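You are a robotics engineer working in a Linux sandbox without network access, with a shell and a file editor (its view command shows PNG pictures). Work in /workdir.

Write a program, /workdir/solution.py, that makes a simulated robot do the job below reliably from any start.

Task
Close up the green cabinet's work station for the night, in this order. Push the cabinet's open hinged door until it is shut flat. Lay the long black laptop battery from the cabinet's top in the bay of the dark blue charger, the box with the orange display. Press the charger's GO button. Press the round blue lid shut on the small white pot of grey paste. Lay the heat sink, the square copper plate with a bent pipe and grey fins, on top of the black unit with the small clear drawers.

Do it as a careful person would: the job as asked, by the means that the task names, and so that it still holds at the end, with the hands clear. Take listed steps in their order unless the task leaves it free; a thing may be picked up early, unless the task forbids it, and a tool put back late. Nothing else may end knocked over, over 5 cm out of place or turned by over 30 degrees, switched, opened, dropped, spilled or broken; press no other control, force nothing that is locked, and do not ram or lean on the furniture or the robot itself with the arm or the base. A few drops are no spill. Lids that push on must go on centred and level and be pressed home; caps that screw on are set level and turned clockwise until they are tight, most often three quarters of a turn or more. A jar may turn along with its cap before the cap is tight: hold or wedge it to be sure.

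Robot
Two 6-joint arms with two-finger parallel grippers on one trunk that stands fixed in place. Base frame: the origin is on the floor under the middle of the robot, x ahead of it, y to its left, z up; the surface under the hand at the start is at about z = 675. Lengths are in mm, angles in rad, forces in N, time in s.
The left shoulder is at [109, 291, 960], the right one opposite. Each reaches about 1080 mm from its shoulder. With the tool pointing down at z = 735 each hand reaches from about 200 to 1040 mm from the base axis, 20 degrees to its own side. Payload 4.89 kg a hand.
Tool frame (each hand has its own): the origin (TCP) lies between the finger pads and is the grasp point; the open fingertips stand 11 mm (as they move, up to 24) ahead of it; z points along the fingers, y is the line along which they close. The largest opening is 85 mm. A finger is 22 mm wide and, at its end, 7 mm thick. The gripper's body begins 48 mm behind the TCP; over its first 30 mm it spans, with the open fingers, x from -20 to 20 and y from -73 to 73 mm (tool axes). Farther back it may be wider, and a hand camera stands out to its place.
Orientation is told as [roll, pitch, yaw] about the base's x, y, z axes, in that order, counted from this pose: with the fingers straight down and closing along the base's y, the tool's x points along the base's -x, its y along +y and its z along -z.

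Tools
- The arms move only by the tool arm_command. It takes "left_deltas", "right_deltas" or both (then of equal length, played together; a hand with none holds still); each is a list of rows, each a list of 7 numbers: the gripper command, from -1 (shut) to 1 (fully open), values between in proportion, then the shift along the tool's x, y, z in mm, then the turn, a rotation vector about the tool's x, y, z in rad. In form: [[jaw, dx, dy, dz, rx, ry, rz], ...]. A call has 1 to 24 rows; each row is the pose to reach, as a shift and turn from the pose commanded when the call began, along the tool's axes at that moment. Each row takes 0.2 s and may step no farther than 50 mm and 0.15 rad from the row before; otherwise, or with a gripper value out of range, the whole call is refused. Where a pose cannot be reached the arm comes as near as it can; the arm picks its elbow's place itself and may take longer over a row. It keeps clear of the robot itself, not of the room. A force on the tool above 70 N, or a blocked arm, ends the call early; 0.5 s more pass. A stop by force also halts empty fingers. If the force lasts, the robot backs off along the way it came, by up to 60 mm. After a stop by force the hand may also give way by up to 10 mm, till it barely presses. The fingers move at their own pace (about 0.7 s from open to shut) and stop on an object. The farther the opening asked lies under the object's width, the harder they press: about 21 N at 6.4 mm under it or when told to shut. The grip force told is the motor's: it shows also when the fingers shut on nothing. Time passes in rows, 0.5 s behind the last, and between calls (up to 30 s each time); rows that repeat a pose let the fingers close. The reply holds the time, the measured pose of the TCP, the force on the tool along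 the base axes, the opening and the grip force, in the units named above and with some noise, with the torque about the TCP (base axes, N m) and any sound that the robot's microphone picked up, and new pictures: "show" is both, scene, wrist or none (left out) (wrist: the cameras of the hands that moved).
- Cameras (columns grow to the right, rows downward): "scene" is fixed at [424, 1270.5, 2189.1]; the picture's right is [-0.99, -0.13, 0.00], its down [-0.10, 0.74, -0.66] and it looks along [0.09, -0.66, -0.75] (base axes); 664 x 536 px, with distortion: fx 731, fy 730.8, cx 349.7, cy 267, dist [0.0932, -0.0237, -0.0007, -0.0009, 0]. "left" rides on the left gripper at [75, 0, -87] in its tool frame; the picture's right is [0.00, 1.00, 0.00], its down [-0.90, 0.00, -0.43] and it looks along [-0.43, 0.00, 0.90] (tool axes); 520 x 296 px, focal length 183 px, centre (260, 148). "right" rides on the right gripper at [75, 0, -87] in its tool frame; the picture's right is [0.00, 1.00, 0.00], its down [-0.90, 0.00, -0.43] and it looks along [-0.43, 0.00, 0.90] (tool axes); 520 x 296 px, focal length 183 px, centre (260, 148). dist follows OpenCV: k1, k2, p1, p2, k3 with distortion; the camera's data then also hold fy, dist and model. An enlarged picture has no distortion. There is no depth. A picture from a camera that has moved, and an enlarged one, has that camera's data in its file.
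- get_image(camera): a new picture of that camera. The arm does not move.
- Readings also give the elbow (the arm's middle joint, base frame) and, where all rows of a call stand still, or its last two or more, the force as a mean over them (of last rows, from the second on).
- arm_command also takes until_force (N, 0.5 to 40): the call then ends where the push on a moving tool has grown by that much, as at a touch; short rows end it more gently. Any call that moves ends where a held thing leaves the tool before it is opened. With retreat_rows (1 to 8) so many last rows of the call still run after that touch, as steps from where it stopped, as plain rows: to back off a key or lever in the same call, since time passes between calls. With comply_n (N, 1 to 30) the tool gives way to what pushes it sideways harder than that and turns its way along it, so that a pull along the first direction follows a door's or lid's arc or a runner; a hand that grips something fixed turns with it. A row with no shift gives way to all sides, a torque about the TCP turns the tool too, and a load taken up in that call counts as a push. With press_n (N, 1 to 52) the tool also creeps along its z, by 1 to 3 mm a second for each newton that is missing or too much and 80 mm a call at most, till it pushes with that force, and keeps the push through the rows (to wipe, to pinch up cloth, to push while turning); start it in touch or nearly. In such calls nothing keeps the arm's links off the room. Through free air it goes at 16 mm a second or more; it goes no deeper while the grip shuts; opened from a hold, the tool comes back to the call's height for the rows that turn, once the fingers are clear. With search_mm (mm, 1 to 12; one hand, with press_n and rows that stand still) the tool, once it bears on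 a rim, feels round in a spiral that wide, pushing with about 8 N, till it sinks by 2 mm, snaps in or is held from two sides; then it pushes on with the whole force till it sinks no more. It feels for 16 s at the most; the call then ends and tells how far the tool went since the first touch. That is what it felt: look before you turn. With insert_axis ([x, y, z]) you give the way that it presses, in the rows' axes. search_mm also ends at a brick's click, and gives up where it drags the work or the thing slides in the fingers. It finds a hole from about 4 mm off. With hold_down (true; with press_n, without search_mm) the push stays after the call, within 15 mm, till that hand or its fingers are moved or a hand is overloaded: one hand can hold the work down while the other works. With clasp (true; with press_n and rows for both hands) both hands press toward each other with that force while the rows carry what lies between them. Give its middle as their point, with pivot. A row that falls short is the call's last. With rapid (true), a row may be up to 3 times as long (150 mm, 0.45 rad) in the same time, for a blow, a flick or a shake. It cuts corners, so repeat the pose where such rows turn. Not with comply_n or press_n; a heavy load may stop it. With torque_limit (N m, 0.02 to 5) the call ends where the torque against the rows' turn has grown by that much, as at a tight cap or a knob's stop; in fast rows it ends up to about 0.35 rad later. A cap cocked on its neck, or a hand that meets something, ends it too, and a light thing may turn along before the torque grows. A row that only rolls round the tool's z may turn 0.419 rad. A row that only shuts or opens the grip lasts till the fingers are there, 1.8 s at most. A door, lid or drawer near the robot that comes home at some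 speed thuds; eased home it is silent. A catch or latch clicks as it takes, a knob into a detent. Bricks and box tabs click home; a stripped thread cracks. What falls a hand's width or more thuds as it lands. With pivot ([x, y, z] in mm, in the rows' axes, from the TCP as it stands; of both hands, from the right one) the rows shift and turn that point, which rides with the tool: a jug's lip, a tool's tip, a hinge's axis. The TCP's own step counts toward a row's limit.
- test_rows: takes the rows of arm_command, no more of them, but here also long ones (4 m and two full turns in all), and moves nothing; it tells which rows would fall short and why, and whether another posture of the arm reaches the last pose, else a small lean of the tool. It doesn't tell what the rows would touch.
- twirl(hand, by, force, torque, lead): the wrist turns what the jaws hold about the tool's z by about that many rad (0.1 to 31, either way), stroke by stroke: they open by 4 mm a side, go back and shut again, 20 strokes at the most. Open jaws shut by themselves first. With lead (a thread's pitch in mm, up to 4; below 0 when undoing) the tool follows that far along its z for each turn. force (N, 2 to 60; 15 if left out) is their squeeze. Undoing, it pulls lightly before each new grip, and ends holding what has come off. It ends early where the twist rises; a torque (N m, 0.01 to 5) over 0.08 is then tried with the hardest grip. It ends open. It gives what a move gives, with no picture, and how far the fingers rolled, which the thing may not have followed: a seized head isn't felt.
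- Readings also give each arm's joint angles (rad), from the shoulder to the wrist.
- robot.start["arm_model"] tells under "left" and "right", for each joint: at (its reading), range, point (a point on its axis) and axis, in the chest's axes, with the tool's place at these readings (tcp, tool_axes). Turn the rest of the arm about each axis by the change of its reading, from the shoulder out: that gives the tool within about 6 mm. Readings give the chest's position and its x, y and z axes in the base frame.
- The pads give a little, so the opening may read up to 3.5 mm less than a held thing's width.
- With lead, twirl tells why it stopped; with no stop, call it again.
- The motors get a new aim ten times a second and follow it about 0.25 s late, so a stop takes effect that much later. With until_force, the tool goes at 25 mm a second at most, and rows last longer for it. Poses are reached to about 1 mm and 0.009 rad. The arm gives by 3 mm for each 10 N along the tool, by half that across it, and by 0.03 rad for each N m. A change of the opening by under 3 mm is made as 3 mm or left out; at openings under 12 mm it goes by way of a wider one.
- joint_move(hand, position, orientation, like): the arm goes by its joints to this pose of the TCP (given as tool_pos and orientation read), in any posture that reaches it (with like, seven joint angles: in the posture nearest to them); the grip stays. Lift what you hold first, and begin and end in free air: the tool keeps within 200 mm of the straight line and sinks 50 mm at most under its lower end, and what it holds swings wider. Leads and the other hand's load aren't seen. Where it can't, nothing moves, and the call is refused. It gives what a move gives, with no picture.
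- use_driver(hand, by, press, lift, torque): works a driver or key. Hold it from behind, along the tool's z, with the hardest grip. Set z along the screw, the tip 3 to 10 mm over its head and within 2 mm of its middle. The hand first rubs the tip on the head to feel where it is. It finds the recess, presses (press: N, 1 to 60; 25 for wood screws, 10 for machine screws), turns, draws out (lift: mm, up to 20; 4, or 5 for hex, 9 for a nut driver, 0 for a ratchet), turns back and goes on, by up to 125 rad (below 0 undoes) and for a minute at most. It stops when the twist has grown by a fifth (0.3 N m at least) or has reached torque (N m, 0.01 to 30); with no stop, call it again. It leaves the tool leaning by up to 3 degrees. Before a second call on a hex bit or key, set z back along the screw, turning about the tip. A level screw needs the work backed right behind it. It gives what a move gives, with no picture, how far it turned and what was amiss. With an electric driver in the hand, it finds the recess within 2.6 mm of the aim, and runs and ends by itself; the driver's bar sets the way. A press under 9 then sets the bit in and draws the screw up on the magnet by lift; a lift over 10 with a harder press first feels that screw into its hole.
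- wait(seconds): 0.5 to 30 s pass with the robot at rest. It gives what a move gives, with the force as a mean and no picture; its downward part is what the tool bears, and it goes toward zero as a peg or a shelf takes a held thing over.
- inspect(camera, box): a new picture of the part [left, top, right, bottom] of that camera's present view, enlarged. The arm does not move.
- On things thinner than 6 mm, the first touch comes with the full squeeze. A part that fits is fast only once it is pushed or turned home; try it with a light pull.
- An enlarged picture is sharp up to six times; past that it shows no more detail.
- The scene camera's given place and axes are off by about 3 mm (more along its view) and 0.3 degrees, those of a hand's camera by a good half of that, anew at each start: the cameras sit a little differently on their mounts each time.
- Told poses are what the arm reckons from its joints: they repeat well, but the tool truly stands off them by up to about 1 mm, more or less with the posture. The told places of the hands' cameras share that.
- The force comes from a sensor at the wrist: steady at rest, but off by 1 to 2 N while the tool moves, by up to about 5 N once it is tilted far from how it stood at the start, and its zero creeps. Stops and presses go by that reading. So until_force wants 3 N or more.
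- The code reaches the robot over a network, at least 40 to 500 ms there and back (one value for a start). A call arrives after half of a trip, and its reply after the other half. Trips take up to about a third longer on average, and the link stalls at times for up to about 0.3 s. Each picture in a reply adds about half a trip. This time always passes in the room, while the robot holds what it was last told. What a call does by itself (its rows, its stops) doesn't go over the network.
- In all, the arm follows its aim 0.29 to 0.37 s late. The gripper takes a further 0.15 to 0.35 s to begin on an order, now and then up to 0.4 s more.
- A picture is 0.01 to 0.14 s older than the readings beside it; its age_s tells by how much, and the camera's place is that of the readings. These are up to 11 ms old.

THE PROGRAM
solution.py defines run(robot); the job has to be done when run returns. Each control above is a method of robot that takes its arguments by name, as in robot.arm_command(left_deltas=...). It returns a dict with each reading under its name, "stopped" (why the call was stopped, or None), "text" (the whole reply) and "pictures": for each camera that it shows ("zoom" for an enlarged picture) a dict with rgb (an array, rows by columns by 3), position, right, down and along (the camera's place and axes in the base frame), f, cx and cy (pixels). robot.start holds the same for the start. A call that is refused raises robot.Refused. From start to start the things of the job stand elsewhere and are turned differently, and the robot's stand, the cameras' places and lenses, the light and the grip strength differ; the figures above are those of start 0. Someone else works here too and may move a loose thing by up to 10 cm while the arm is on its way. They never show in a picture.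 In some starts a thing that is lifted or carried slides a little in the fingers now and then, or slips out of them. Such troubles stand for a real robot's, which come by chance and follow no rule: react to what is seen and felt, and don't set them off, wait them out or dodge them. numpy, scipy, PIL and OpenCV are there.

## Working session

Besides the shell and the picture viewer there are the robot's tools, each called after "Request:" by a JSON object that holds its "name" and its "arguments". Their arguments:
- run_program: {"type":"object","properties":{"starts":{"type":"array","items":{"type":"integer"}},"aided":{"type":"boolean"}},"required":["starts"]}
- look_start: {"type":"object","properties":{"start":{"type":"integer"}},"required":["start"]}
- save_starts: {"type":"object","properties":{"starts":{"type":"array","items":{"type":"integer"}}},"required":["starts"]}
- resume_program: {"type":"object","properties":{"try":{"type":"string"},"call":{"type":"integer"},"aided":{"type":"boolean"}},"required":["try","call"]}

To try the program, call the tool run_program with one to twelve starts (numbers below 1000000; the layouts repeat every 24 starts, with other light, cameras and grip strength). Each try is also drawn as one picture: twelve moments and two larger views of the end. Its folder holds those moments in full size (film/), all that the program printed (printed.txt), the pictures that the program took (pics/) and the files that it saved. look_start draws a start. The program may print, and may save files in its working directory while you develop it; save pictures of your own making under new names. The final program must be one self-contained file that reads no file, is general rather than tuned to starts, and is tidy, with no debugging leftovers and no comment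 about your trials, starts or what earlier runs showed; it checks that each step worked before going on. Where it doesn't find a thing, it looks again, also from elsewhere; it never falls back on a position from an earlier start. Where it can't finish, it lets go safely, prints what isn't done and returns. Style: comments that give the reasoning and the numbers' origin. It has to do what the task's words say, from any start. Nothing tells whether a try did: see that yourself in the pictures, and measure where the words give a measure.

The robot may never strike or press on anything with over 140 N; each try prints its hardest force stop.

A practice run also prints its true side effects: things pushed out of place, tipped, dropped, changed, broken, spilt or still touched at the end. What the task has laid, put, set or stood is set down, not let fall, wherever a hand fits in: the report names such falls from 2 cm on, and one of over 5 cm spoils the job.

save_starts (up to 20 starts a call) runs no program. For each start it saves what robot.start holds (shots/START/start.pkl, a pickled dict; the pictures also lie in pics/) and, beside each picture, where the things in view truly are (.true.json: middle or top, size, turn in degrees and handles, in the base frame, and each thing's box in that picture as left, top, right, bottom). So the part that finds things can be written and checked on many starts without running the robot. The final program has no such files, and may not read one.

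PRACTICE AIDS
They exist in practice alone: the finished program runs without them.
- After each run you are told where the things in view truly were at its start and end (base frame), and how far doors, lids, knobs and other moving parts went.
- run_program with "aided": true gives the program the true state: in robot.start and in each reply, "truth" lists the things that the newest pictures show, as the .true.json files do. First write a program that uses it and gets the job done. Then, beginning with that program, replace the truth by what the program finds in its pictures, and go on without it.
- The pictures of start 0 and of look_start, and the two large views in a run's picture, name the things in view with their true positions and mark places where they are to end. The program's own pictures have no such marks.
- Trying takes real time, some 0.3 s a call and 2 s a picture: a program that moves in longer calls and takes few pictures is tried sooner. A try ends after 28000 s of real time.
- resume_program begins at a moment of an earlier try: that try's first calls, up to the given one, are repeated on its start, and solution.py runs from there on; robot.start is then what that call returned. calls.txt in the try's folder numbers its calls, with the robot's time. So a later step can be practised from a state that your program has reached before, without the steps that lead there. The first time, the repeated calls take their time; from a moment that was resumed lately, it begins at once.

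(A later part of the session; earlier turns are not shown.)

```bash
cd /workdir; sed -n 1,420p dev/main.py
```

```text
"""Close up the green cabinet's work station for the night.

The right hand pushes the door shut; the left hand does the rest and carries the camera.
Things are found by their colour and shape in top views, and then measured by fitting their
outline to close pictures. Grasps and paths are chosen against a model of the arm and the room.

Lengths are in mm, forces in N. A pose is [x, y, z, roll, pitch, yaw] in the base frame. A thing's
frame has its origin in the middle of its foot. A hand's frame has its origin at the TCP, z up
toward the wrist, y along the closing line and x away from the camera.
"""
import collections
import itertools
import math

import cv2
import numpy as np
from scipy.spatial.transform import Rotation

TOP = 675.0                         # height of the cabinet's top, from the robot's data sheet
FLIP = np.diag([-1.0, 1.0, -1.0])   # turns hand axes into the robot's tool axes
OPEN = 85.0                         # largest opening
MARGIN = 5.0                        # room kept round the gripper, for the cameras' error
rad = math.radians


class Trouble(Exception):
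    """A step didn't work out; it is begun again from a new look at the room."""


# ---------------------------------------------------------------- poses

def pose(x=0.0, y=0.0, z=0.0, roll=0.0, pitch=0.0, yaw=0.0):
    return np.array([x, y, z, roll, pitch, yaw], float)


def axes(p):
    cr, cp, cy = (math.cos(a) for a in p[3:])
    sr, sp, sy = (math.sin(a) for a in p[3:])
    return np.array([[cy * cp, cy * sp * sr - sy * cr, cy * sp * cr + sy * sr],
                     [sy * cp, sy * sp * sr + cy * cr, sy * sp * cr - cy * sr],
                     [-sp, cp * sr, cp * cr]])


def pose_of(position, m):
    return pose(*position, math.atan2(m[2, 1], m[2, 2]), -math.asin(np.clip(m[2, 0], -1, 1)),
                math.atan2(m[1, 0], m[0, 0]))


def to_base(p, points):
    return np.asarray(points, float) @ axes(p).T + p[:3]


def to_local(p, points):
    return (np.asarray(points, float) - p[:3]) @ axes(p)


def compose(a, b):
    return pose_of(to_base(a, b[:3]), axes(a) @ axes(b))


def inverse(p):
    return pose_of(to_local(p, np.zeros(3)), axes(p).T)


def between(poses, step, turn=0.14):
    """The poses along straight lines through the given ones, without the first."""
    path = []
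    for a, b in zip(poses, poses[1:]):
        n = math.ceil(max(np.linalg.norm((b - a)[:3]) / step, np.abs(b - a)[3:].sum() / turn))
        path += [a + (b - a) * k / n for k in range(1, n + 1)]
    return path or [poses[-1]]


# ---------------------------------------------------------------- the things
# Sizes were measured in enlarged pictures and by touch.

def box(length, width, height, x=0.0, y=0.0, z=0.0):
    corners = np.array([(1, 1), (-1, 1), (-1, -1), (1, -1)]) * (length / 2, width / 2) + (x, y)
    return np.array([(*c, h) for h in (z, z + height) for c in corners])


def cylinder(radius, height):
    turns = np.linspace(0, 2 * math.pi, 40, endpoint=False)
    return np.array([(radius * math.cos(a), radius * math.sin(a), h) for h in (0, height) for a in turns])


def surface(part):
    """Points on the edges of a box or cylinder, close enough to stand for it in clearance tests."""
    foot, top = np.split(part, 2)
    rim = np.vstack([np.linspace(a, b, math.ceil(np.linalg.norm(b - a) / 10), endpoint=False)
                     for a, b in zip(foot, np.roll(foot, 1, axis=0))])
    return np.vstack([rim, rim + (top[0] - foot[0])])


class Thing:
    """A thing's shape and looks.

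    parts:   the convex bodies that make its outline
    patches: (colour, body, weight) as seen from above; `around` is the same for a band round them
    turns:   the yaws to search, in degrees
    edges:   mixes of red, green and blue that rise from the thing to what lies behind it
    slack:   how far its height, roll and pitch may be from those of lying flat
    """

    def __init__(self, name, parts, patches, around, turns, edges, slack=(0.5, 0.003, 0.003), least=0.4):
        self.name, self.parts, self.patches, self.around = name, parts, patches, around
        self.turns, self.edges, self.slack, self.least = turns, np.array(edges, np.float32), slack, least
        self.corners = np.vstack(parts)
        self.points = np.vstack([surface(part) for part in parts])
        self.height = self.corners[:, 2].max()
        self.middle = (self.corners.min(0) + self.corners.max(0)) / 2
        self.radius = np.linalg.norm((self.corners - self.middle)[:, :2], axis=1).max()


GREENER, BLUER, BRIGHTER = (-0.5, 1, -0.5), (-0.7, -0.3, 1), (0.5, 0.5, 0.5)

# The cabinet is modelled by its top alone, x to the wall; the doors lie flush with its front edge.
DEPTH, WIDTH = 575.0, 800.0
CABINET = Thing("cabinet", [box(DEPTH, WIDTH, 0)], [("green", box(DEPTH, WIDTH, 0), 1)], ("green", -1, 50),
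                range(-12, 13, 3), [(0.5, -1, 0.5)], least=0.25)
DOOR_WIDTH, DOOR_TOP, HINGE_IN = 378.0, TOP - 25, 23.0

# The drawers face -x; their clear handles stand out 21 mm, from 40 mm above the foot on.
UNIT = Thing("drawer unit", [box(150, 390, 300)], [("plain", box(150, 390, 0), 3)], ("green", 1, 20),
             range(-12, 13, 3), [GREENER, BRIGHTER], least=2.6)
HANDLES = box(22, 360, 255, x=-86, z=38)

# The white lettering tells the charger's front, -x, from its back.
CHARGER = Thing("charger", [box(108, 240, 30)],
                [("plain", box(108, 240, 30), 1), ("pale", box(22, 108, 30, x=-31, y=53), 0.3)],
                ("plain", -1, 14), range(0, 360, 5), [GREENER, BLUER], slack=(1, 0.005, 0.005))
BAY = pose(16.5, 0, 18, yaw=rad(-90))       # the battery's pose on the bay's floor
BAY_DEPTH = 12.0
BUTTON = np.array([-32.5, -80, 34])

# The battery may rest with an end or a side on the cord or the cloth.
BATTERY_WIDTH = 50.0
BATTERY = Thing("battery", [box(208, BATTERY_WIDTH, 19)], [("black", box(208, BATTERY_WIDTH, 19), 1)],
                ("black", -1, 12), range(0, 180, 4), [BRIGHTER], slack=(3, 0.1, 0.03))

POT = Thing("pot", [cylinder(22, 20)], [("pale", cylinder(22, 20), 1)], ("pale", -1, 12), [0], [GREENER])
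LID_WIDTH = 48.6
LID = Thing("lid", [cylinder(LID_WIDTH / 2, 10)], [("sky", cylinder(LID_WIDTH / 2, 10), 1)],
            ("sky", -1, 12), [0], [(0, 1, -1)])
LID_SHUT = 23.0                             # height of the shut pot

# The heat sink's frame is in its plate; the pipe leaves along x and bends left into the fins.
PLATE, FINS = box(44, 44, 5), box(28, 53, 12, x=79, y=65)
SINK = Thing("heat sink", [PLATE, FINS],
             [("copper", PLATE, 0.6), ("copper", box(44, 5, 5, x=44), 0.15), ("plain", FINS, 0.3)],
             ("plain", -0.4, 10), range(0, 360, 5), [GREENER], slack=(1.5, 0.02, 0.02))


# ---------------------------------------------------------------- the gripper and the arm

def tip(width):
    """How far the fingertips stand ahead of the TCP: they swing on 57 mm links. Fits touches to 0.5 mm."""
    return 24.2 - 57.15 + math.sqrt(57.15 ** 2 - (width / 2 - 5) ** 2)


def finger(width):
    """Cross-sections (z, half thickness, inner y, outer y) of one finger, measured from the side."""
    end, inner, spread = -tip(width), width / 2, width / OPEN
    knuckle = 62 + 13 * spread
    return np.array([(end, 11, inner, inner + 7), (end + 6, 11, inner, inner + 13),
                     (end + 38, 11, inner, inner + 13), (end + 42, 14, inner, inner + 31),
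                     (62 + 20 * spread, 20, 0, knuckle), (100, 20, 0, knuckle)])


PALM = box(40, 50, 50, z=48)
MOUNTS = np.vstack([surface(box(34, 28, 34, x=-81, z=82)), surface(box(26, 36, 40, x=42, z=82))])


def gripper_points(width):
    sections = finger(width)
    heights = np.union1d(sections[:, 0], np.arange(sections[0, 0], 100, 8))
    half, inner, outer = (np.interp(heights, sections[:, 0], sections[:, k]) for k in (1, 2, 3))
    return np.vstack([MOUNTS] + [np.stack([sx * half, sy * y, heights], 1) for sx in (-1, 0, 1)
                                 for sy in (-1, 1) for y in (inner, (inner + outer) / 2, outer)])


def gripper_parts(width):
    """The convex bodies of the gripper that its own camera sees."""
    rings = [np.array([(sx * half, y, z) for sx in (-1, 1) for y in (inner, outer)])
             for z, half, inner, outer in finger(width)]
    return [PALM] + [np.vstack(pair) * (1, side, 1) for pair in zip(rings, rings[1:]) for side in (-1, 1)]


def pinch(at, heading, lean, width):
    """The hand pose whose fingertips, at this opening, end over `at` with their lowest corner at its height.

    A positive lean takes the wrist toward the camera's side.
    """
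    p = pose(pitch=-lean, yaw=heading)
    p[:3] = np.add(at, (0, 0, 11 * abs(math.sin(lean)))) + axes(p)[:, 2] * tip(width)
    return p


def backed(p, distance):
    """The pose drawn back along the fingers."""
    return compose(p, pose(z=distance))


class Hand:
    """One arm: its readings, its moves and its reach."""

    def __init__(self, robot, side):
        self.robot, self.side, self.reply = robot, side, robot.start
        self.opening = OPEN
        self.load = None            # the thing held, and its pose in the hand's frame
        model = robot.start["arm_model"][side]
        point, sideways = np.array(model["point"]), np.array(model["axis"][1])
        self.shoulder = point[0] + robot.start["chest position"]
        self.upper, self.fore = (np.linalg.norm(np.cross(point[b] - point[a], sideways))
                                 for a, b in ((1, 3), (3, 4)))
        self.fore_aside, self.wrist_aside = ((point[k] - point[0]) @ sideways for k in (4, 5))
        self.wrist = abs((point[6] - point[4]) @ model["axis"][5])
        self.tool = abs((model["tcp"] - point[5]) @ model["tool_axes"][2])
        camera = robot.start["pictures"][side]
        self.eye = to_local(self.pose, camera["position"])
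        self.eye_axes = np.array([camera[k] for k in ("right", "down", "along")]) @ axes(self.pose)
        self.lens = {k: camera[k] for k in ("f", "cx", "cy")}
        self.frame = np.array(camera["rgb"].shape[1::-1])

    @property
    def pose(self):
        return pose(*self.reply[self.side + "_tool_pos"], *self.reply[self.side + "_orientation"])

    @property
    def width(self):
        return self.reply[self.side + "_width"]

    def heard(self, sound):
        return any(line.startswith("heard") and sound in line for line in self.reply["text"].splitlines())

    def links(self, p):
        """Balls (centres, radii) that cover wrist and forearm at this pose; None if it is out of reach."""
        m = axes(p)
        up = m[:, 2]
        wrist = p[:3] + self.tool * up
        out = wrist - self.shoulder
        heading = math.atan2(out[1], out[0]) - math.asin(np.clip(self.wrist_aside / math.hypot(*out[:2]), -1, 1))
        ahead = np.array([math.cos(heading), math.sin(heading), 0])
        aside = np.array([-ahead[1], ahead[0], 0])
        link = np.cross(aside, up)
        link /= np.linalg.norm(link)
        inner = wrist - self.wrist * link
        far, high = (inner - self.shoulder) @ ahead, inner[2] - self.shoulder[2]
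        span = math.hypot(far, high)
        twist = math.atan2(np.cross(link, m[:, 0]) @ up, link @ m[:, 0])
        # Folded tighter than this the arm meets its own base; the last joint ends at 3.05 rad.
        if not 230 < span < self.upper + self.fore - 6 or abs(twist) > 2.9:
            return None
        rise = math.atan2(high, far) + math.acos((span ** 2 + self.upper ** 2 - self.fore ** 2) / (2 * span * self.upper))
        elbow = self.shoulder + self.fore_aside * aside + self.upper * (math.cos(rise) * ahead + (0, 0, math.sin(rise)))
        fore_end = inner + (self.fore_aside - self.wrist_aside) * aside
        chain = ((p[:3] + 135 * up, wrist + 20 * up, 41), (wrist, inner, 45), (inner, fore_end, 58), (fore_end, elbow, 55))
        return (np.vstack([np.linspace(a, b, 8) for a, b, _ in chain]), np.repeat([r for _, _, r in chain], 8))

    def send(self, poses, **options):
        """One call that leads through these poses. Tells whether it ended at a touch that was asked for."""
        start = self.pose
        tool = axes(start) @ FLIP
        rows = [[2 * self.opening / OPEN - 1, *((p[:3] - start[:3]) @ tool),
                 *Rotation.from_matrix(tool.T @ axes(p) @ FLIP).as_rotvec()] for p in poses]
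        self.reply = self.robot.arm_command(**{self.side + "_deltas": np.array(rows).tolist()}, **options)
        stopped = self.reply["stopped"]
        if self.load and self.width < 3:
            lost, self.load = self.load[0], None
            raise Trouble(f"the {lost.name} slipped out of the fingers")
        if stopped and "as was asked" not in stopped:
            raise Trouble(stopped)
        return bool(stopped)

    def move(self, *goals, step=None, **options):
        """Straight lines through the goals, slower with a load. Tells whether a touch ended it."""
        step = step or (25 if self.load else 45)
        path = between([self.pose, *goals], step)
        for k in range(0, len(path), 24):
            if self.send(path[k:k + 24], **options):
                return True
        return False

    def feel(self, goal, force):
        """Go slowly toward the goal till the tool touches with this force. Tells whether it did."""
        return self.move(goal, step=4, until_force=force)

    def settle(self, goal):
        """Reach a pose more exactly than the 1 mm and 0.009 rad of a single move."""
        for _ in range(5):
            self.move(goal)
            miss = np.abs(self.pose - goal)
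            if miss[:2].max() < 0.35 and miss[5] < 0.0025:
                return

    def press(self, force, poses=()):
        """Bear straight down with this force for a second, and on through the given poses."""
        down = np.array([0, 0, -1.0]) @ axes(self.pose) @ FLIP
        self.send([self.pose] * 6 + list(poses), press_n=force, insert_axis=down.tolist())

    def grip(self, opening):
        self.opening = opening
        self.send([self.pose] * 3)

    def look(self, points=None):
        """A picture from the hand's camera, enlarged to the given points if there are any."""
        if points is None:
            data = self.robot.get_image(camera=self.side)["pictures"][self.side]
        else:
            seen = (to_local(self.pose, points) - self.eye) @ self.eye_axes.T
            pixels = self.lens["f"] * seen[:, :2] / seen[:, 2:] + (self.lens["cx"], self.lens["cy"])
            low, high = np.clip([pixels.min(0) - 12, pixels.max(0) + 12], 0, self.frame)
            # The box keeps the frame's shape, and the picture is sharp up to six times.
            size = self.frame * np.clip(((high - low) / self.frame).max(), 0.25, 1)
            low = np.clip((low + high - size) / 2, 0, self.frame - size)
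            data = self.robot.inspect(camera=self.side, box=[int(v) for v in (*low, *(low + size))])["pictures"]["zoom"]
        return Picture(data).without(self.pose, gripper_parts(self.width))


# ---------------------------------------------------------------- vision

def ramp(value, low, high):
    return np.clip((value - low) / (high - low), 0, 1)


def colours(rgb):
    """Soft maps of the colours that tell the things apart. Brightness is counted from the cabinet's green."""
    r, g, b = cv2.split(rgb)
    green = ramp((g - np.maximum(r, b)) / (g + 15), 0.12, 0.28)
    gain = 160 / np.percentile(g[green > 0.9], 60) if (green > 0.9).mean() > 0.03 else 1.0
    blue = ramp((b - r) / (b + 15), 0.3, 0.45)
    copper = ramp((r - g) / (r + 15), 0.1, 0.25)
    plain = (1 - green) * (1 - blue)
    return {"green": green, "copper": copper, "plain": plain,
            "sky": blue * ramp(g * gain, 75, 95),
            "black": plain * (1 - ramp((r + g + b) / 3 * gain, 42, 62)),
            "pale": plain * (1 - copper) * ramp(g * gain, 75, 105)}


class Picture:
    """A picture with its camera, and the pixels of it that aren't taken by known things."""

    def __init__(self, data):
        self.data = data
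        self.rgb = cv2.GaussianBlur(data["rgb"].astype(np.float32), (0, 0), 0.8)
        self.colour = colours(self.rgb)
        self.free = np.ones(self.rgb.shape[:2], np.uint8)

    def depth(self, points):
        return (points - self.data["position"]) @ self.data["along"]

    def project(self, points):
        c = self.data
        depth = np.maximum(self.depth(points), 5)
        x, y = ((points - c["position"]) @ c[k] / depth for k in ("right", "down"))
        if c.get("dist") is not None:
            k1, k2, p1, p2, k3 = c["dist"]
            r2 = np.minimum(x * x + y * y, 1)
            bend = 1 + k1 * r2 + k2 * r2 ** 2 + k3 * r2 ** 3
            x, y = x * bend + 2 * p1 * x * y + p2 * (r2 + 2 * x * x), y * bend + p1 * (r2 + 2 * y * y) + 2 * p2 * x * y
        # Pixel centres lie at halves in the camera's data and at whole numbers in the array.
        return np.stack([c["cx"] + c["f"] * x, c["cy"] + c.get("fy", c["f"]) * y], -1) - 0.5

    def without(self, p, parts):
        """The same picture with these bodies blanked out, and 2.5 mm round them for the camera's error."""
        other = object.__new__(Picture)
        other.__dict__.update(self.__dict__, free=self.free.copy())
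        for part in parts:
            points = to_base(p, part)
            hull = cv2.convexHull(np.clip(self.project(points), -2e4, 2e4).astype(np.int32))
            rim = 2 + 2.5 * self.data["f"] / max(self.depth(points).mean(), 90)
            cv2.fillConvexPoly(other.free, hull, 0)
            cv2.polylines(other.free, [hull], True, 0, int(2 * rim))
        return other

    def read(self, image, pixels):
        pixels = np.clip(pixels, -1e4, 1e4).astype(np.float32)
        return cv2.remap(image, pixels[..., 0], pixels[..., 1], cv2.INTER_LINEAR)

    def shows(self, pixels):
        return self.read(self.free.astype(np.float32), pixels) > 0.99

    def share(self, colour, points):
        """How much of a colour there is at each of a grid of points; NaN where they can't be seen."""
        pixels = self.project(points)
        return np.where(self.shows(pixels), self.read(self.colour[colour], pixels), np.nan)


def search(thing, pictures, frame, extent, foot=TOP, cell=2.5, merge=np.mean):
    """Where the thing's colours match best in a top view of a rectangle. Gives the pose, or None."""
    xs, ys = (np.arange(-e / 2, e / 2 + cell, cell) for e in extent)
    grid = to_base(frame, np.stack([*np.meshgrid(xs, ys, indexing="ij"), np.zeros((len(xs), len(ys)))], -1))
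    grid[..., 2] = foot + thing.patches[0][1][:, 2].max()
    views = {colour: merge(np.ma.masked_invalid([p.share(colour, grid) for p in pictures]), 0).filled(0).astype(np.float32)
             for colour in {patch[0] for patch in thing.patches} | {thing.around[0]}}
    band = round(thing.around[2] / cell)
    half = math.ceil(np.linalg.norm(thing.corners[:, :2], axis=1).max() / cell) + band + 2
    disc = cv2.getStructuringElement(cv2.MORPH_ELLIPSE, (2 * band + 1,) * 2)
    best, found = thing.least, None
    for turn in thing.turns:
        kernels = {colour: np.zeros((2 * half + 1,) * 2, np.float32) for colour in views}
        body = np.zeros((2 * half + 1,) * 2, np.uint8)
        for colour, part, weight in thing.patches:
            outline = to_base(pose(yaw=rad(turn)), part)[:, 1::-1] / cell + half
            patch = cv2.fillConvexPoly(np.zeros_like(body), cv2.convexHull((outline * 16).astype(np.int32)), 1, shift=4)
            kernels[colour] += patch / patch.sum() * weight
            body |= patch
        ring = cv2.dilate(body, disc) - body
        kernels[thing.around[0]] += ring / ring.sum() * thing.around[1]
        score = sum(cv2.filter2D(views[c], -1, kernels[c], borderType=cv2.BORDER_CONSTANT) for c in views)
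        at = np.unravel_index(score.argmax(), score.shape)
        if score[at] > best:
            best, found = score[at], pose(*grid[at][:2], foot, yaw=frame[5] + rad(turn))
    return found


def outline_edges(thing, p, picture, reach):
    """Points of the thing's outline in view, and the edges that the picture has within `reach` mm of them.

    Gives the points (thing's frame), their outward normals, the edges' pixels, the edges' strength
```

```bash
cd /workdir; sed -n 420,740p dev/main.py
```

```text
    Gives the points (thing's frame), their outward normals, the edges' pixels, the edges' strength
    and the mm that a pixel spans there.
    """
    points, normals = [], []
    for part in thing.parts:
        pixels = picture.project(to_base(p, part))
        hull = cv2.convexHull(pixels.astype(np.float32), returnPoints=False)[:, 0]
        for a, b in zip(hull, np.roll(hull, -1)):
            side = pixels[b] - pixels[a]
            length = np.linalg.norm(side)
            n = int(np.clip(length / 4, 1, 100))
            if length > 1:
                points.append(part[a] + np.outer((np.arange(n) + 0.5) / n, part[b] - part[a]))
                normals.append(np.tile((side[1] / length, -side[0] / length), (n, 1)))
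    points, normals = np.vstack(points), np.vstack(normals)
    placed = to_base(p, points)
    pixels, scale = picture.project(placed), np.maximum(picture.depth(placed), 5) / picture.data["f"]
    span = np.clip(reach / scale, 2, 40)
    offsets = np.arange(-math.ceil(span.max()) - 2, math.ceil(span.max()) + 2.1, 0.5)
    lines = pixels[:, None] + offsets[:, None] * normals[:, None]
    shown = picture.shows(lines)
    profile = picture.read(picture.rgb, lines) @ thing.edges.T
    rise = (profile[:, 6:] - profile[:, :-6]).max(2) * (shown[:, 6:] & shown[:, :-6])
    offsets = offsets[3:-3]
    nearness = np.clip(1 - 0.5 * (offsets / span[:, None]) ** 2, 0, 1) * (np.abs(offsets) <= span[:, None])
    peak = np.clip((rise * nearness).argmax(1), 2, len(offsets) - 3)
    before, at, after = (rise[np.arange(len(peak)), peak + k] for k in (-2, 0, 2))
    found = offsets[peak] + np.clip(0.5 * (after - before) / np.maximum(2 * at - before - after, 1e-3), -1, 1)
    middle = shown.shape[1] // 2
    visible = shown[:, middle - 4:middle + 5].all(1)
    return [v[visible] for v in (points, normals, pixels + found[:, None] * normals, at, scale)]


def fit(thing, pictures, guess, reach=10.0, slack=None):
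    """The pose at which the thing's outline lies on the pictures' edges; None if they don't bear it out."""
    turn = 0.1 if len(thing.turns) > 1 else 1e-4
    prior = 1 / np.array([reach, reach, *(slack or thing.slack), turn]) ** 2
    p = guess.copy()
    for shrink in (1, 1, 0.6, 0.4, 0.3, 0.2, 0.2):
        matches = [(picture, *outline_edges(thing, p, picture, max(reach * shrink, 1.5))) for picture in pictures]

        def misses(q):
            return np.concatenate([((picture.project(to_base(q, points)) - edges) * normals).sum(1) * scale
                                   for picture, points, normals, edges, _, scale in matches])

        strength, scale = (np.concatenate([m[k] for m in matches]) for k in (4, 5))
        if len(scale) < 20:
            return None
        noise = np.maximum(0.5, 0.8 * scale)
        nudges = np.diag([0.1] * 3 + [1e-3] * 3)
        slopes = np.stack([(misses(p + n) - misses(p)) / n.sum() for n in nudges], 1)
        for _ in range(4):
            miss = misses(p)
            # Faint edges count less, and those far from the outline hardly at all.
            weight = ramp(strength, 6, 20) / (1 + (miss / np.maximum(noise, reach * shrink / 3)) ** 2) ** 2
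            # Neighbouring points share their errors, so four of them count as one.
            weight = weight / (4 * noise ** 2)
            information = slopes.T @ (slopes * weight[:, None]) + np.diag(prior)
            p = p - np.linalg.solve(information, slopes.T @ (weight * miss) + prior * (p - guess))
    agree = np.mean((np.abs(misses(p)) < 2 * noise) & (strength > 10))
    doubt = np.sqrt(np.diag(np.linalg.inv(information))[:2]).max()
    return p if agree > 0.5 and doubt < 2.5 else None


def door_angle(picture, cabinet):
    """How far the door stands open, from the outer edge of its top, green against the floor."""
    for degrees in np.arange(110, 0.9, -0.5):
        door = door_pose(cabinet, rad(degrees))
        lines = [[(x, -y, 0) for y in np.arange(180, DOOR_WIDTH - 10, 10)] for x in (5, -5)]
        inside, outside = picture.share("green", to_base(door, lines))
        if np.nan_to_num(inside - outside).mean() > 0.7:
            return rad(degrees)
    return 0.0


def door_pose(cabinet, angle):
    """The door's frame: at the top of its hinge, the leaf along -y, its outer face toward -x."""
    return compose(cabinet, pose(-DEPTH / 2, WIDTH / 2 - HINGE_IN, DOOR_TOP - TOP, yaw=-angle))


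# ---------------------------------------------------------------- planning

Grasp = collections.namedtuple("Grasp", "pose width opening cost")      # pose in the thing's frame
Goal = collections.namedtuple("Goal", "pose standoff")                  # the thing's pose; where the hand looks from

# The battery stands 7 mm out of the bay, so it is taken by its top 9 mm; and 16 mm off its
# middle, which brings its near end into the camera's view.
BATTERY_GRASPS = [Grasp(pinch((-16 * math.cos(heading), 0, 10), heading, rad(lean), BATTERY_WIDTH),
                        BATTERY_WIDTH, BATTERY_WIDTH + 16, lean / 10)
                  for lean in (0, 10, 20) for heading in (0, math.pi)]
LID_GRASPS = [Grasp(pinch((0, 0, 1.5), rad(heading), rad(lean), LID_WIDTH), LID_WIDTH, LID_WIDTH + gap,
                    lean / 10 + (20 - gap) / 10)
              for lean in (0, 15) for heading in range(-150, 151, 30) for gap in (20, 12)]
# The arm reaches the unit's top only with a leaning hand. The fins give a deeper hold than the plate.
SINK_GRASPS = [Grasp(pinch(at, rad(heading + back), rad(lean), width), width, width + gap,
                     cost + abs(lean - 25) / 20 + (20 - gap) / 10)
               for at, heading, width, cost in (((79, 58, 1.5), 90, 28, 0), ((0, 0, 1), 0, 44, 3))
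               for back in (0, 180) for lean in (25, 15, 35, 45) for gap in (20, 12)]


def distance(points, p, part):
    """Distance of each point from the box round a body; below zero inside."""
    local = to_local(p, points)
    out = np.maximum(part.min(0) - local, local - part.max(0))
    return np.linalg.norm(np.maximum(out, 0), axis=1) + np.minimum(out.max(1), 0)


class Room:
    """Where everything was last seen, and what a hand can do among it."""

    def __init__(self):
        self.at = {}

    def bodies(self, skip):
        cabinet = self.at[CABINET]
        # The top is set low so that fingertips may go down to it. Plug and cord stand out from the wall.
        yield cabinet, box(DEPTH, WIDTH, TOP, z=-TOP - MARGIN - 8)
        yield cabinet, box(100, 3000, 2000, x=DEPTH / 2 + 58, z=-TOP)
        yield cabinet, box(100, 3000, 220, x=DEPTH / 2 + 25, z=50)
        for thing, p in self.at.items():
            if thing is not CABINET and thing not in skip:
                for part in thing.parts + [HANDLES] * (thing is UNIT):
                    yield p, part

    def gap(self, points, radii=0.0, skip=()):
        return min((distance(points, p, part) - radii).min() for p, part in self.bodies(skip))

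    def clearance(self, hand, p, opening, skip=()):
        """The room left round arm, gripper and load at a pose; minus infinity out of reach."""
        links = hand.links(p)
        if links is None:
            return -math.inf
        points = gripper_points(opening)
        if hand.load:
            points = np.vstack([points, to_base(hand.load[1], hand.load[0].points)])
        radii = np.concatenate([links[1], np.zeros(len(points))])
        return self.gap(np.vstack([links[0], to_base(p, points)]), radii, skip)

    def is_free(self, hand, poses, opening, skip=(), margin=MARGIN):
        return all(self.clearance(hand, p, opening, skip) > margin for p in [poses[0]] + between(poses, 15))

    def route(self, hand, goal):
        """The lowest free way to a pose: straight, over things, or by way of the open front of the top."""
        start = hand.pose
        opening = max(hand.opening, hand.width)
        # Where the hand begins or ends close to something, the way must only get no closer.
        margin = min(12, *(self.clearance(hand, p, opening) - 0.5 for p in (start, goal)))
        front = to_base(self.at[CABINET], (-70, 0, 0))[0]
        for drawn in (0, 60, 130, 250):
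            for height in (0, 70, 110, 200, 345, 400):
                a, b = (p + pose(-np.clip(p[0] - front, 0, drawn), 0, max(TOP + height - p[2], 0)) for p in (start, goal))
                level = pose(z=max(a[2], b[2]))
                for way in ([a, b], [a, np.where(level, level, a), np.where(level, level, b)]):
                    if np.isfinite(margin) and self.is_free(hand, [start, *way, goal], opening, margin=margin):
                        return [*way, goal]
        raise Trouble("no free way for the arm")

    def viewpoints(self, hand, thing):
        """Free hand poses from which the camera has the thing close, clear of the fingers and of the unit."""
        target = to_base(self.at[thing], thing.middle)
        for slant, heading in sorted(itertools.product((10, 25, 40), range(-90, 91, 30)),
                                     key=lambda view: view[0] + abs(view[1]) / 2):
            p = pose(pitch=-rad(slant - 10), yaw=rad(heading))
            eye = target + axes(pose(pitch=-rad(slant), yaw=p[5]))[:, 2] * max(190, 150 + thing.radius)
            p[:3] = eye - axes(p) @ hand.eye
            if (self.clearance(hand, p, OPEN) > 15
                    and distance(np.linspace(target, eye, 20), self.at[UNIT], UNIT.parts[0]).min() > 3):
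                yield p

    def can_grasp(self, hand, thing, at, grasp, margin=MARGIN):
        p = compose(at, grasp.pose)
        return (self.is_free(hand, [p, backed(p, 80)], grasp.opening, [thing], margin)
                and self.is_free(hand, [p, p + pose(z=45)], grasp.width, [thing], margin))

    def placing(self, hand, thing, held, width, goals, onto):
        """The first goal that the hand can reach with the thing lying in it as `held`; None if there is none."""
        for goal in goals:
            p = compose(goal.pose, inverse(held))
            standoff = p + pose(*axes(pose(yaw=p[5])) @ goal.standoff)
            above = p + pose(z=goal.standoff[2])
            if (self.is_free(hand, [p, above, standoff], width, [thing, onto])
                    and self.is_free(hand, [p, p + pose(z=45)], width + 12, [thing, onto])
                    and self.gap(to_base(compose(standoff, held), thing.points), skip=[thing]) > MARGIN):
                return goal, standoff
        return None

    def drag_plan(self, hand, thing, grasps, holds):
        """The shortest slide over the top after which the thing can be grasped: the hand's poses and opening."""
        start = self.at[thing]
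        room = min(MARGIN, self.gap(to_base(start, thing.points), skip=[thing]) - 1)
        holds = [hold for hold in holds if self.can_grasp(hand, thing, start, hold)]
        steps = range(-120, 121, 10)
        for dx, dy, turn in sorted(itertools.product(steps, steps, range(-30, 31, 10)),
                                   key=lambda m: math.hypot(m[0], m[1]) + abs(m[2])):
            end = start + pose(dx, dy, yaw=rad(turn))
            outline = to_local(self.at[CABINET], to_base(end, thing.corners))[:, :2]
            if (not holds or math.hypot(dx, dy) < 15 or (np.abs(outline) > (DEPTH / 2 + 5, WIDTH / 2 - 20)).any()
                    or self.gap(to_base(end, thing.points), skip=[thing]) < room
                    or not any(self.can_grasp(hand, thing, end, grasp, MARGIN + 7) for grasp in grasps)):
                continue
            way = [start] + between([start, end], 10, 0.07)
            if all(self.gap(to_base(p, thing.points), skip=[thing]) >= room for p in way):
                for hold in holds:
                    poses = [compose(p, hold.pose) for p in way]
                    if self.is_free(hand, poses, hold.opening, [thing]):
                        return poses, hold.opening
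        raise Trouble(f"the {thing.name} can't be reached where it lies")


def drag_hold(at, heading, lean, opening, cost=0):
    """Fingertips set on a thing's top, with their lowest corner on the point."""
    ahead = 11 * math.cos(lean) * np.array([math.cos(heading), math.sin(heading), 0]) * (lean > 0)
    return Grasp(pinch(at + ahead, heading, lean, opening), opening, opening, cost)


# Two fingertips spread along the battery steer it; in tight places they move toward its free side.
BATTERY_HOLDS = [drag_hold((0, -inward * side, 19), rad(90 * side), rad(lean), 76)
                 for inward in (0, 7, 13) for lean in (20, 30, 40) for side in (1, -1)]
SINK_HOLDS = [drag_hold((0, 0, 5), rad(heading), rad(lean), 20) for lean in (20, 35) for heading in range(0, 360, 45)]


# ---------------------------------------------------------------- the job

class Station:
    def __init__(self, robot):
        self.robot, self.room = robot, Room()
        self.left, self.right = Hand(robot, "left"), Hand(robot, "right")
        self.at = self.room.at
        self.picture = None         # the last close picture
        self.origin = None          # the hand's pose where it took up its load
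        self.failures = 0

    # -------- moving and looking

    def travel(self, goal, opening=None):
        hand = self.left
        if opening is not None and opening < hand.opening:
            hand.opening = opening
        hand.move(*self.room.route(hand, goal))
        if opening is not None and abs(hand.width - opening) > 2:
            hand.grip(opening)

    def overview(self, x, y, lean, heading=0):
        """A wide picture with the camera high over a point of the top, above the unit's height."""
        p = pose(pitch=-rad(lean), yaw=self.at[CABINET][5] + rad(heading))
        p[:3] = to_base(self.at[CABINET], (x, y, 470)) - axes(p) @ self.left.eye
        self.travel(p, OPEN)
        return self.left.look()

    def door_view(self):
        return self.overview(-DEPTH / 2, 110, -20)

    def find_furniture(self):
        hands = (self.left, self.right)
        pictures = [hand.look() for hand in hands] + [Picture(self.robot.get_image(camera="scene")["pictures"]["scene"])]
        # Only the top is green at its own height from every side.
        cabinet = search(CABINET, pictures, pose(750, 0, TOP), (1200, 1800), cell=8, merge=np.min)
        if cabinet is None:
            raise Trouble("the cabinet isn't in view")
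        self.at[CABINET] = cabinet
        aside = 25 * self.failures
        pictures = [self.overview(-195, 180 + aside, 0), self.overview(-250, 130 - aside, 30)]
        cabinet = fit(CABINET, pictures, cabinet, 40)
        if cabinet is None:
            raise Trouble("the cabinet's edges aren't clear")
        unit = search(UNIT, pictures[1:], cabinet, (DEPTH, WIDTH), cell=4)
        if unit is not None:
            unit = fit(UNIT, pictures[1:] + [self.left.look(to_base(unit, UNIT.corners))], unit, 15)
        if unit is None:
            raise Trouble("the drawer unit isn't in view")
        self.at[CABINET], self.at[UNIT] = cabinet, unit

    def survey(self, needed, wanted=()):
        """Find things roughly, from further viewpoints for as long as a needed one is missing."""
        missing = [*needed, *wanted]
        views = [(-195, 180, 0), (-60, 230, 0), (-150, -20, 0), (-40, 330, -10, -60)]
        for view in views:
            picture = self.overview(*view).without(self.at[UNIT], UNIT.parts)
            for thing in list(missing):
                found = search(thing, [picture], self.at[CABINET], (DEPTH + 20, WIDTH))
                if found is None:
                    self.at.pop(thing, None)
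                else:
                    self.at[thing] = found
                    missing.remove(thing)
            if not set(needed) & set(missing):
                return
        raise Trouble(f"the {missing[0].name} isn't in view")

    def measure(self, thing, picture=None):
        """Find the thing exactly, in a close picture of where it was. Tells whether it was there."""
        last = self.at[thing]
        middle = pose(*to_base(last, thing.middle), yaw=self.at[CABINET][5])
        if picture is None:
            picture = self.left.look(to_base(last, thing.middle + (thing.corners - thing.middle) * (1 + 25 / thing.radius)))
        picture = picture.without(self.at[UNIT], UNIT.parts)
        found = search(thing, [picture], middle, (2 * thing.radius + 90,) * 2, cell=2)
        if found is not None:
            found = fit(thing, [picture], found)
        if found is None:
            return False
        self.at[thing], self.picture = found, picture
        return True

    def locate(self, thing):
        views = list(self.room.viewpoints(self.left, thing))
        for view in views[self.failures % 3::4][:2]:
            self.travel(view, OPEN)
            if self.measure(thing):
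                return
        raise Trouble(f"the {thing.name} isn't where it was")

    # -------- taking and putting

    def clutter(self, thing, grasp):
        """The share of the fingertips' way in that isn't bare top: the cord or the spreader may lie there."""
        p = compose(self.at[thing], grasp.pose)
        ys = np.arange(grasp.width / 2 + 2, grasp.opening / 2 + 10)
        way = to_base(p, [[(x, y, -tip(grasp.width)) for y in (*ys, *-ys)] for x in range(-14, 15, 2)])
        if way[..., 2].min() > TOP + 7:
            return 0.0
```

```bash
cd /workdir; sed -n 740,1012p dev/main.py
```

```text
            return 0.0
        way[..., 2] = TOP + 3
        return np.nan_to_num(1 - self.picture.without(self.at[thing], thing.parts).share("green", way)).mean()

    def best_grasp(self, thing, grasps, heading):
        def cost(grasp):
            return grasp.cost + abs(compose(self.at[thing], grasp.pose)[5] - heading) / 2 + 60 * self.clutter(thing, grasp)

        return next((g for g in sorted(grasps, key=cost) if self.room.can_grasp(self.left, thing, self.at[thing], g)), None)

    def drag(self, thing, grasps, holds):
        """Slide a thing out of a place where the fingers don't fit round it, with the fingertips on its top."""
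        hand = self.left
        poses, opening = self.room.drag_plan(hand, thing, grasps, holds)
        above = poses[0] + pose(z=7)
        self.travel(backed(above, 70), opening)
        hand.move(above)
        if not hand.feel(poses[0] - pose(z=7), 4):
            raise Trouble(f"the {thing.name} wasn't under the fingertips")
        sunk = pose(z=hand.pose[2] - poses[0][2])
        # At 13 N the pads hold better on the thing than the thing does on the top.
        hand.press(13, [p + sunk for p in poses[1:]])
        above = poses[-1] + sunk + pose(z=10)
        hand.move(above, backed(above, 60))
        self.at[thing] = compose(poses[-1], compose(inverse(poses[0]), self.at[thing]))
        self.locate(thing)

    def take(self, thing, grasps, goals, onto, heading=0.0, holds=()):
        """Pick the thing up in a way that also lets it be put at one of the goals."""
        hand = self.left
        grasps = [g for g in grasps if self.room.placing(hand, thing, inverse(g.pose), g.width, goals, onto)]
        for _ in range(7):
            grasp = self.best_grasp(thing, grasps, heading)
            if grasp is None:
                self.drag(thing, grasps, holds)
                continue
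            goal = compose(self.at[thing], grasp.pose)
            off = compose(inverse(backed(goal, 80)), hand.pose)
            if np.abs(off[:3]).max() < 12 and np.abs(off[3:]).max() < 0.15:
                break
            # The last look is from just above it: someone may have moved it meanwhile.
            self.travel(backed(goal, 80), grasp.opening)
            if not self.measure(thing):
                raise Trouble(f"the {thing.name} isn't where it was")
        else:
            raise Trouble(f"no grasp on the {thing.name}")
        hand.opening = grasp.opening
        hand.move(backed(goal, 80), backed(goal, 30))
        if hand.feel(goal, 5) and hand.pose[2] > goal[2] + 2:
            raise Trouble(f"the fingers met something beside the {thing.name}")
        hand.grip(0)
        # The pads give by up to 3.5 mm.
        if not grasp.width - 4 < hand.width < grasp.width + 2.5:
            hand.grip(grasp.opening)
            raise Trouble(f"the fingers didn't close on the {thing.name}")
        self.origin = hand.pose
        held = compose(inverse(hand.pose), self.at.pop(thing))
        held[1] -= to_base(held, grasp.pose[:3])[1]         # the fingers centre what they take
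        hand.load = thing, held

    def carry(self, goals, onto):
        """Bring the load to the place from which its goal is looked at, as low as the way allows."""
        hand = self.left
        thing, held = hand.load
        width, load, hand.load = hand.width, hand.load, None
        plan = self.room.placing(hand, thing, held, width, goals, onto)
        hand.load = load
        if plan is None:
            raise Trouble(f"no room to put the {thing.name} down")
        goal, standoff = plan
        if hand.pose[2] < standoff[2] - 3:
            hand.move(hand.pose + pose(z=min(standoff[2] - hand.pose[2], 35)))
        self.travel(standoff)
        return goal

    def align(self, goal, onto):
        """The hand pose that sets the load at its goal. Load and support are measured in the same
        picture, so the camera's own error drops out and a slide in the fingers is made up for."""
        hand = self.left
        thing, held = hand.load
        seat = compose(inverse(self.at[onto]), goal.pose)
        guess = compose(hand.pose, held)
        near = np.vstack([to_base(guess, thing.points), to_base(self.at[onto], onto.points)])
        picture = hand.look(near[to_local(hand.pose, near)[:, 0] < 25])
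        found = fit(thing, [picture], guess, 8, slack=(2, 0.02, 0.06))
        if found is None:
            raise Trouble(f"the {thing.name} lies askew in the fingers")
        support = fit(onto, [picture.without(found, thing.parts)], self.at[onto], 8, slack=(2, 0.003, 0.003))
        if support is None:
            raise Trouble(f"the {onto.name} isn't where it was")
        hand.load = thing, compose(inverse(hand.pose), found)
        self.at[onto] = support
        return compose(compose(support, seat), inverse(hand.load[1]))

    def release(self):
        hand = self.left
        thing, held = hand.load
        self.at[thing], hand.load = compose(hand.pose, held), None
        hand.grip(min(hand.width + 12, OPEN))
        hand.move(hand.pose + pose(z=45))

    def touch(self, point, force, depth):
        """Feel straight down for a surface with the shut fingertips. Gives its height, or None."""
        hand = self.left
        spots = (pinch(point, self.at[CABINET][5] + rad(heading), rad(lean), 0) for lean in (0, 15, 30)
                 for heading in sorted(range(-90, 91, 30), key=lambda h: abs(rad(h) - hand.pose[5])))
        spot = next((p for p in spots if self.room.is_free(hand, [p + pose(z=12), p + pose(z=45)], 0)), None)
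        if spot is None:
            raise Trouble("no room for the fingertips")
        self.travel(spot + pose(z=45), 0)
        hand.move(spot + pose(z=14))
        touched = hand.feel(spot - pose(z=depth), force)
        return point[2] + hand.pose[2] - spot[2] if touched else None

    def recover(self):
        """Set a load down where it came from, and get the fingers clear."""
        hand = self.left
        if hand.load:
            try:
                hand.move(hand.pose + pose(z=15))
                self.travel(self.origin + pose(z=35))
                hand.feel(self.origin - pose(z=12), 4)
                self.release()
            except Trouble as trouble:
                print(trouble)
        for p in (backed(hand.pose, 50), hand.pose + pose(z=50)):
            if not hand.load and self.room.clearance(hand, p, hand.width) > MARGIN:
                hand.move(p)
                break

    # -------- the steps

    def shut_door(self):
        cabinet, hand = self.at[CABINET], self.right
        angle = door_angle(self.door_view(), cabinet)
        if angle == 0:
            return
        # The left arm would have to fold too tightly here. The fingertips push 25 mm under the door's
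        # top and 50 mm short of its handle, and lean so that nothing else meets the cabinet's edge.
        push = pinch((-11, -285, -27), 0, rad(15), 0)
        way = [compose(door_pose(cabinet, a), push) for a in np.linspace(angle + rad(6), -rad(3), 12)]
        if any(hand.links(p) is None for p in way):
            raise Trouble("the door is out of reach")
        self.overview(-150, 230, 0)
        rest = pose(400, -330, 1100)    # before its own shoulder, out of the left arm's way
        hand.opening = 0
        hand.move(way[0] + pose(y=-150, z=300), way[0] + pose(z=130), way[0])
        try:
            # The catch takes at a few newtons; 12 N is home without leaning on the cabinet.
            home = hand.move(*way[1:], step=10, until_force=12)
            ajar = -to_local(door_pose(cabinet, 0), compose(hand.pose, inverse(push))[:3])[0]
        finally:
            back = hand.pose - pose(*axes(cabinet)[:, 0] * 60)
            hand.move(back, back + pose(z=200), rest)
        if not home or door_angle(self.door_view(), cabinet) > 0:
            raise Trouble("the door still stands open")

    def seat_battery(self):
        hand = self.left
        self.survey([CHARGER, BATTERY], [POT, LID, SINK])
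        self.locate(CHARGER)
        self.locate(BATTERY)
        # Seen from 35 mm short of the bay, the ends of both battery and charger are in view.
        bay = compose(self.at[CHARGER], BAY)
        goals = [Goal(compose(bay, pose(yaw=turn)), (-35, 0, BAY_DEPTH + 12)) for turn in (0, math.pi)]
        self.take(BATTERY, BATTERY_GRASPS, goals, CHARGER, bay[5], BATTERY_HOLDS)
        if abs(hand.load[1][5]) > math.pi / 2:      # both ends are alike
            hand.load = BATTERY, compose(hand.load[1], pose(yaw=math.pi))
        for _ in range(3):
            seated = self.align(self.carry(goals, CHARGER), CHARGER)
            above = seated + pose(z=BAY_DEPTH + 4)
            hand.move(above + pose(z=6))
            hand.settle(above)
            hand.feel(seated - pose(z=3), 4)
            # The fingertips meet the rim 2 mm before the battery lies on the floor.
            if hand.pose[2] < seated[2] + 6:
                break
            hand.move(above + pose(z=8))
        else:
            raise Trouble("the battery doesn't go into the bay")
        self.release()
        # With an end or a side on the rim its middle would be 6 mm higher.
        top = to_base(compose(self.at[CHARGER], BAY), (0, 0, BATTERY.height))
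        top[2] = TOP + BAY[2] + BATTERY.height
        height = self.touch(top, 6, 5)
        if height is None or height > top[2] + 3:
            raise Trouble("the battery doesn't lie flat in the bay")
        hand.move(hand.pose + pose(z=40))

    def press_go(self):
        hand = self.left
        if self.failures:
            self.survey([CHARGER])
            self.locate(CHARGER)
        # The button's 2 mm of travel take about 4 N.
        height = self.touch(to_base(self.at[CHARGER], BUTTON), 8 + 2 * self.failures, 6)
        clicked = hand.heard("click")
        hand.move(hand.pose + pose(z=40))
        if height is None or not clicked:
            raise Trouble("the GO button didn't click")

    def close_pot(self):
        hand = self.left
        self.survey([POT, LID], [SINK])
        self.locate(POT)
        self.locate(LID)
        # Seen from 48 mm beyond the pot, the lid doesn't hide it.
        shut = self.at[POT] + pose(z=LID_SHUT - LID.height)
        goals = [Goal(shut + pose(yaw=rad(turn)), (48, 0, height)) for height in (17, 32)
                 for turn in sorted(range(-180, 180, 30), key=abs)]
        self.take(LID, LID_GRASPS, goals, POT)
        seated = self.align(self.carry(goals, POT), POT)
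        hand.move(seated + pose(z=17))
        hand.settle(seated + pose(z=11))
        hand.feel(seated, 4)
        # It snaps on at about 10 N, and would slide in the fingers from 18 N on.
        hand.press(14)
        snapped = hand.heard("snap")
        self.release()
        top = pose(*self.at[POT][:2], TOP + LID_SHUT)[:3]
        height = self.touch(top, 4, 5)
        if height is None or height > top[2] + 2.5:
            raise Trouble("the lid doesn't sit down on the pot")
        hand.press(25)
        snapped = snapped or hand.heard("snap")
        hand.move(hand.pose + pose(z=40))
        if not snapped:
            raise Trouble("the lid didn't snap")

    def shelve_sink(self):
        hand, unit = self.left, self.at[UNIT]
        self.survey([SINK])
        self.locate(SINK)
        # Turns at which it leaves the most room on the narrow top, at the end that the arm reaches best.
        goals = []
        for turn, end in itertools.product(range(0, 360, 15), (25, 60)):
            corners = to_base(pose(yaw=rad(turn)), SINK.corners)
            low, high = corners.min(0), corners.max(0)
            there = pose(-(low[0] + high[0]) / 2, UNIT.corners[:, 1].max() - end - high[1], UNIT.height, yaw=rad(turn))
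            goals.append((high[0] - low[0] - end / 3, Goal(compose(unit, there), (0, 0, 25))))
        goals = [goal for _, goal in sorted(goals, key=lambda g: g[0])]
        self.take(SINK, SINK_GRASPS, goals, UNIT, holds=SINK_HOLDS)
        goal = self.carry(goals, UNIT)
        if not hand.feel(hand.pose - pose(z=35), 4):
            raise Trouble("the unit's top wasn't under the heat sink")
        self.release()
        picture = hand.look()
        plate = to_base(goal.pose, [[(x, y, 5) for x in range(-40, 41, 4)] for y in range(-40, 41, 4)])
        if np.nanmean(picture.share("copper", plate)) < 0.1:
            raise Trouble("the heat sink doesn't lie on the unit")

    def withdraw(self):
        self.overview(-195, 180, 0)


def run(robot):
    station = Station(robot)
    steps = [("find the cabinet", station.find_furniture), ("shut the door", station.shut_door),
             ("lay the battery in the charger", station.seat_battery), ("press GO", station.press_go),
             ("press the lid on the pot", station.close_pot), ("lay the heat sink on the unit", station.shelve_sink),
             ("withdraw", station.withdraw)]
    for k, (name, step) in enumerate(steps):
        for station.failures in range(8):
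            try:
                step()
                break
            except Trouble as trouble:
                print(f"{name}: {trouble}")
                station.recover()
        else:
            print("Not done:", ", ".join(name for name, _ in steps[k:]))
            return
    print("All done.")
```

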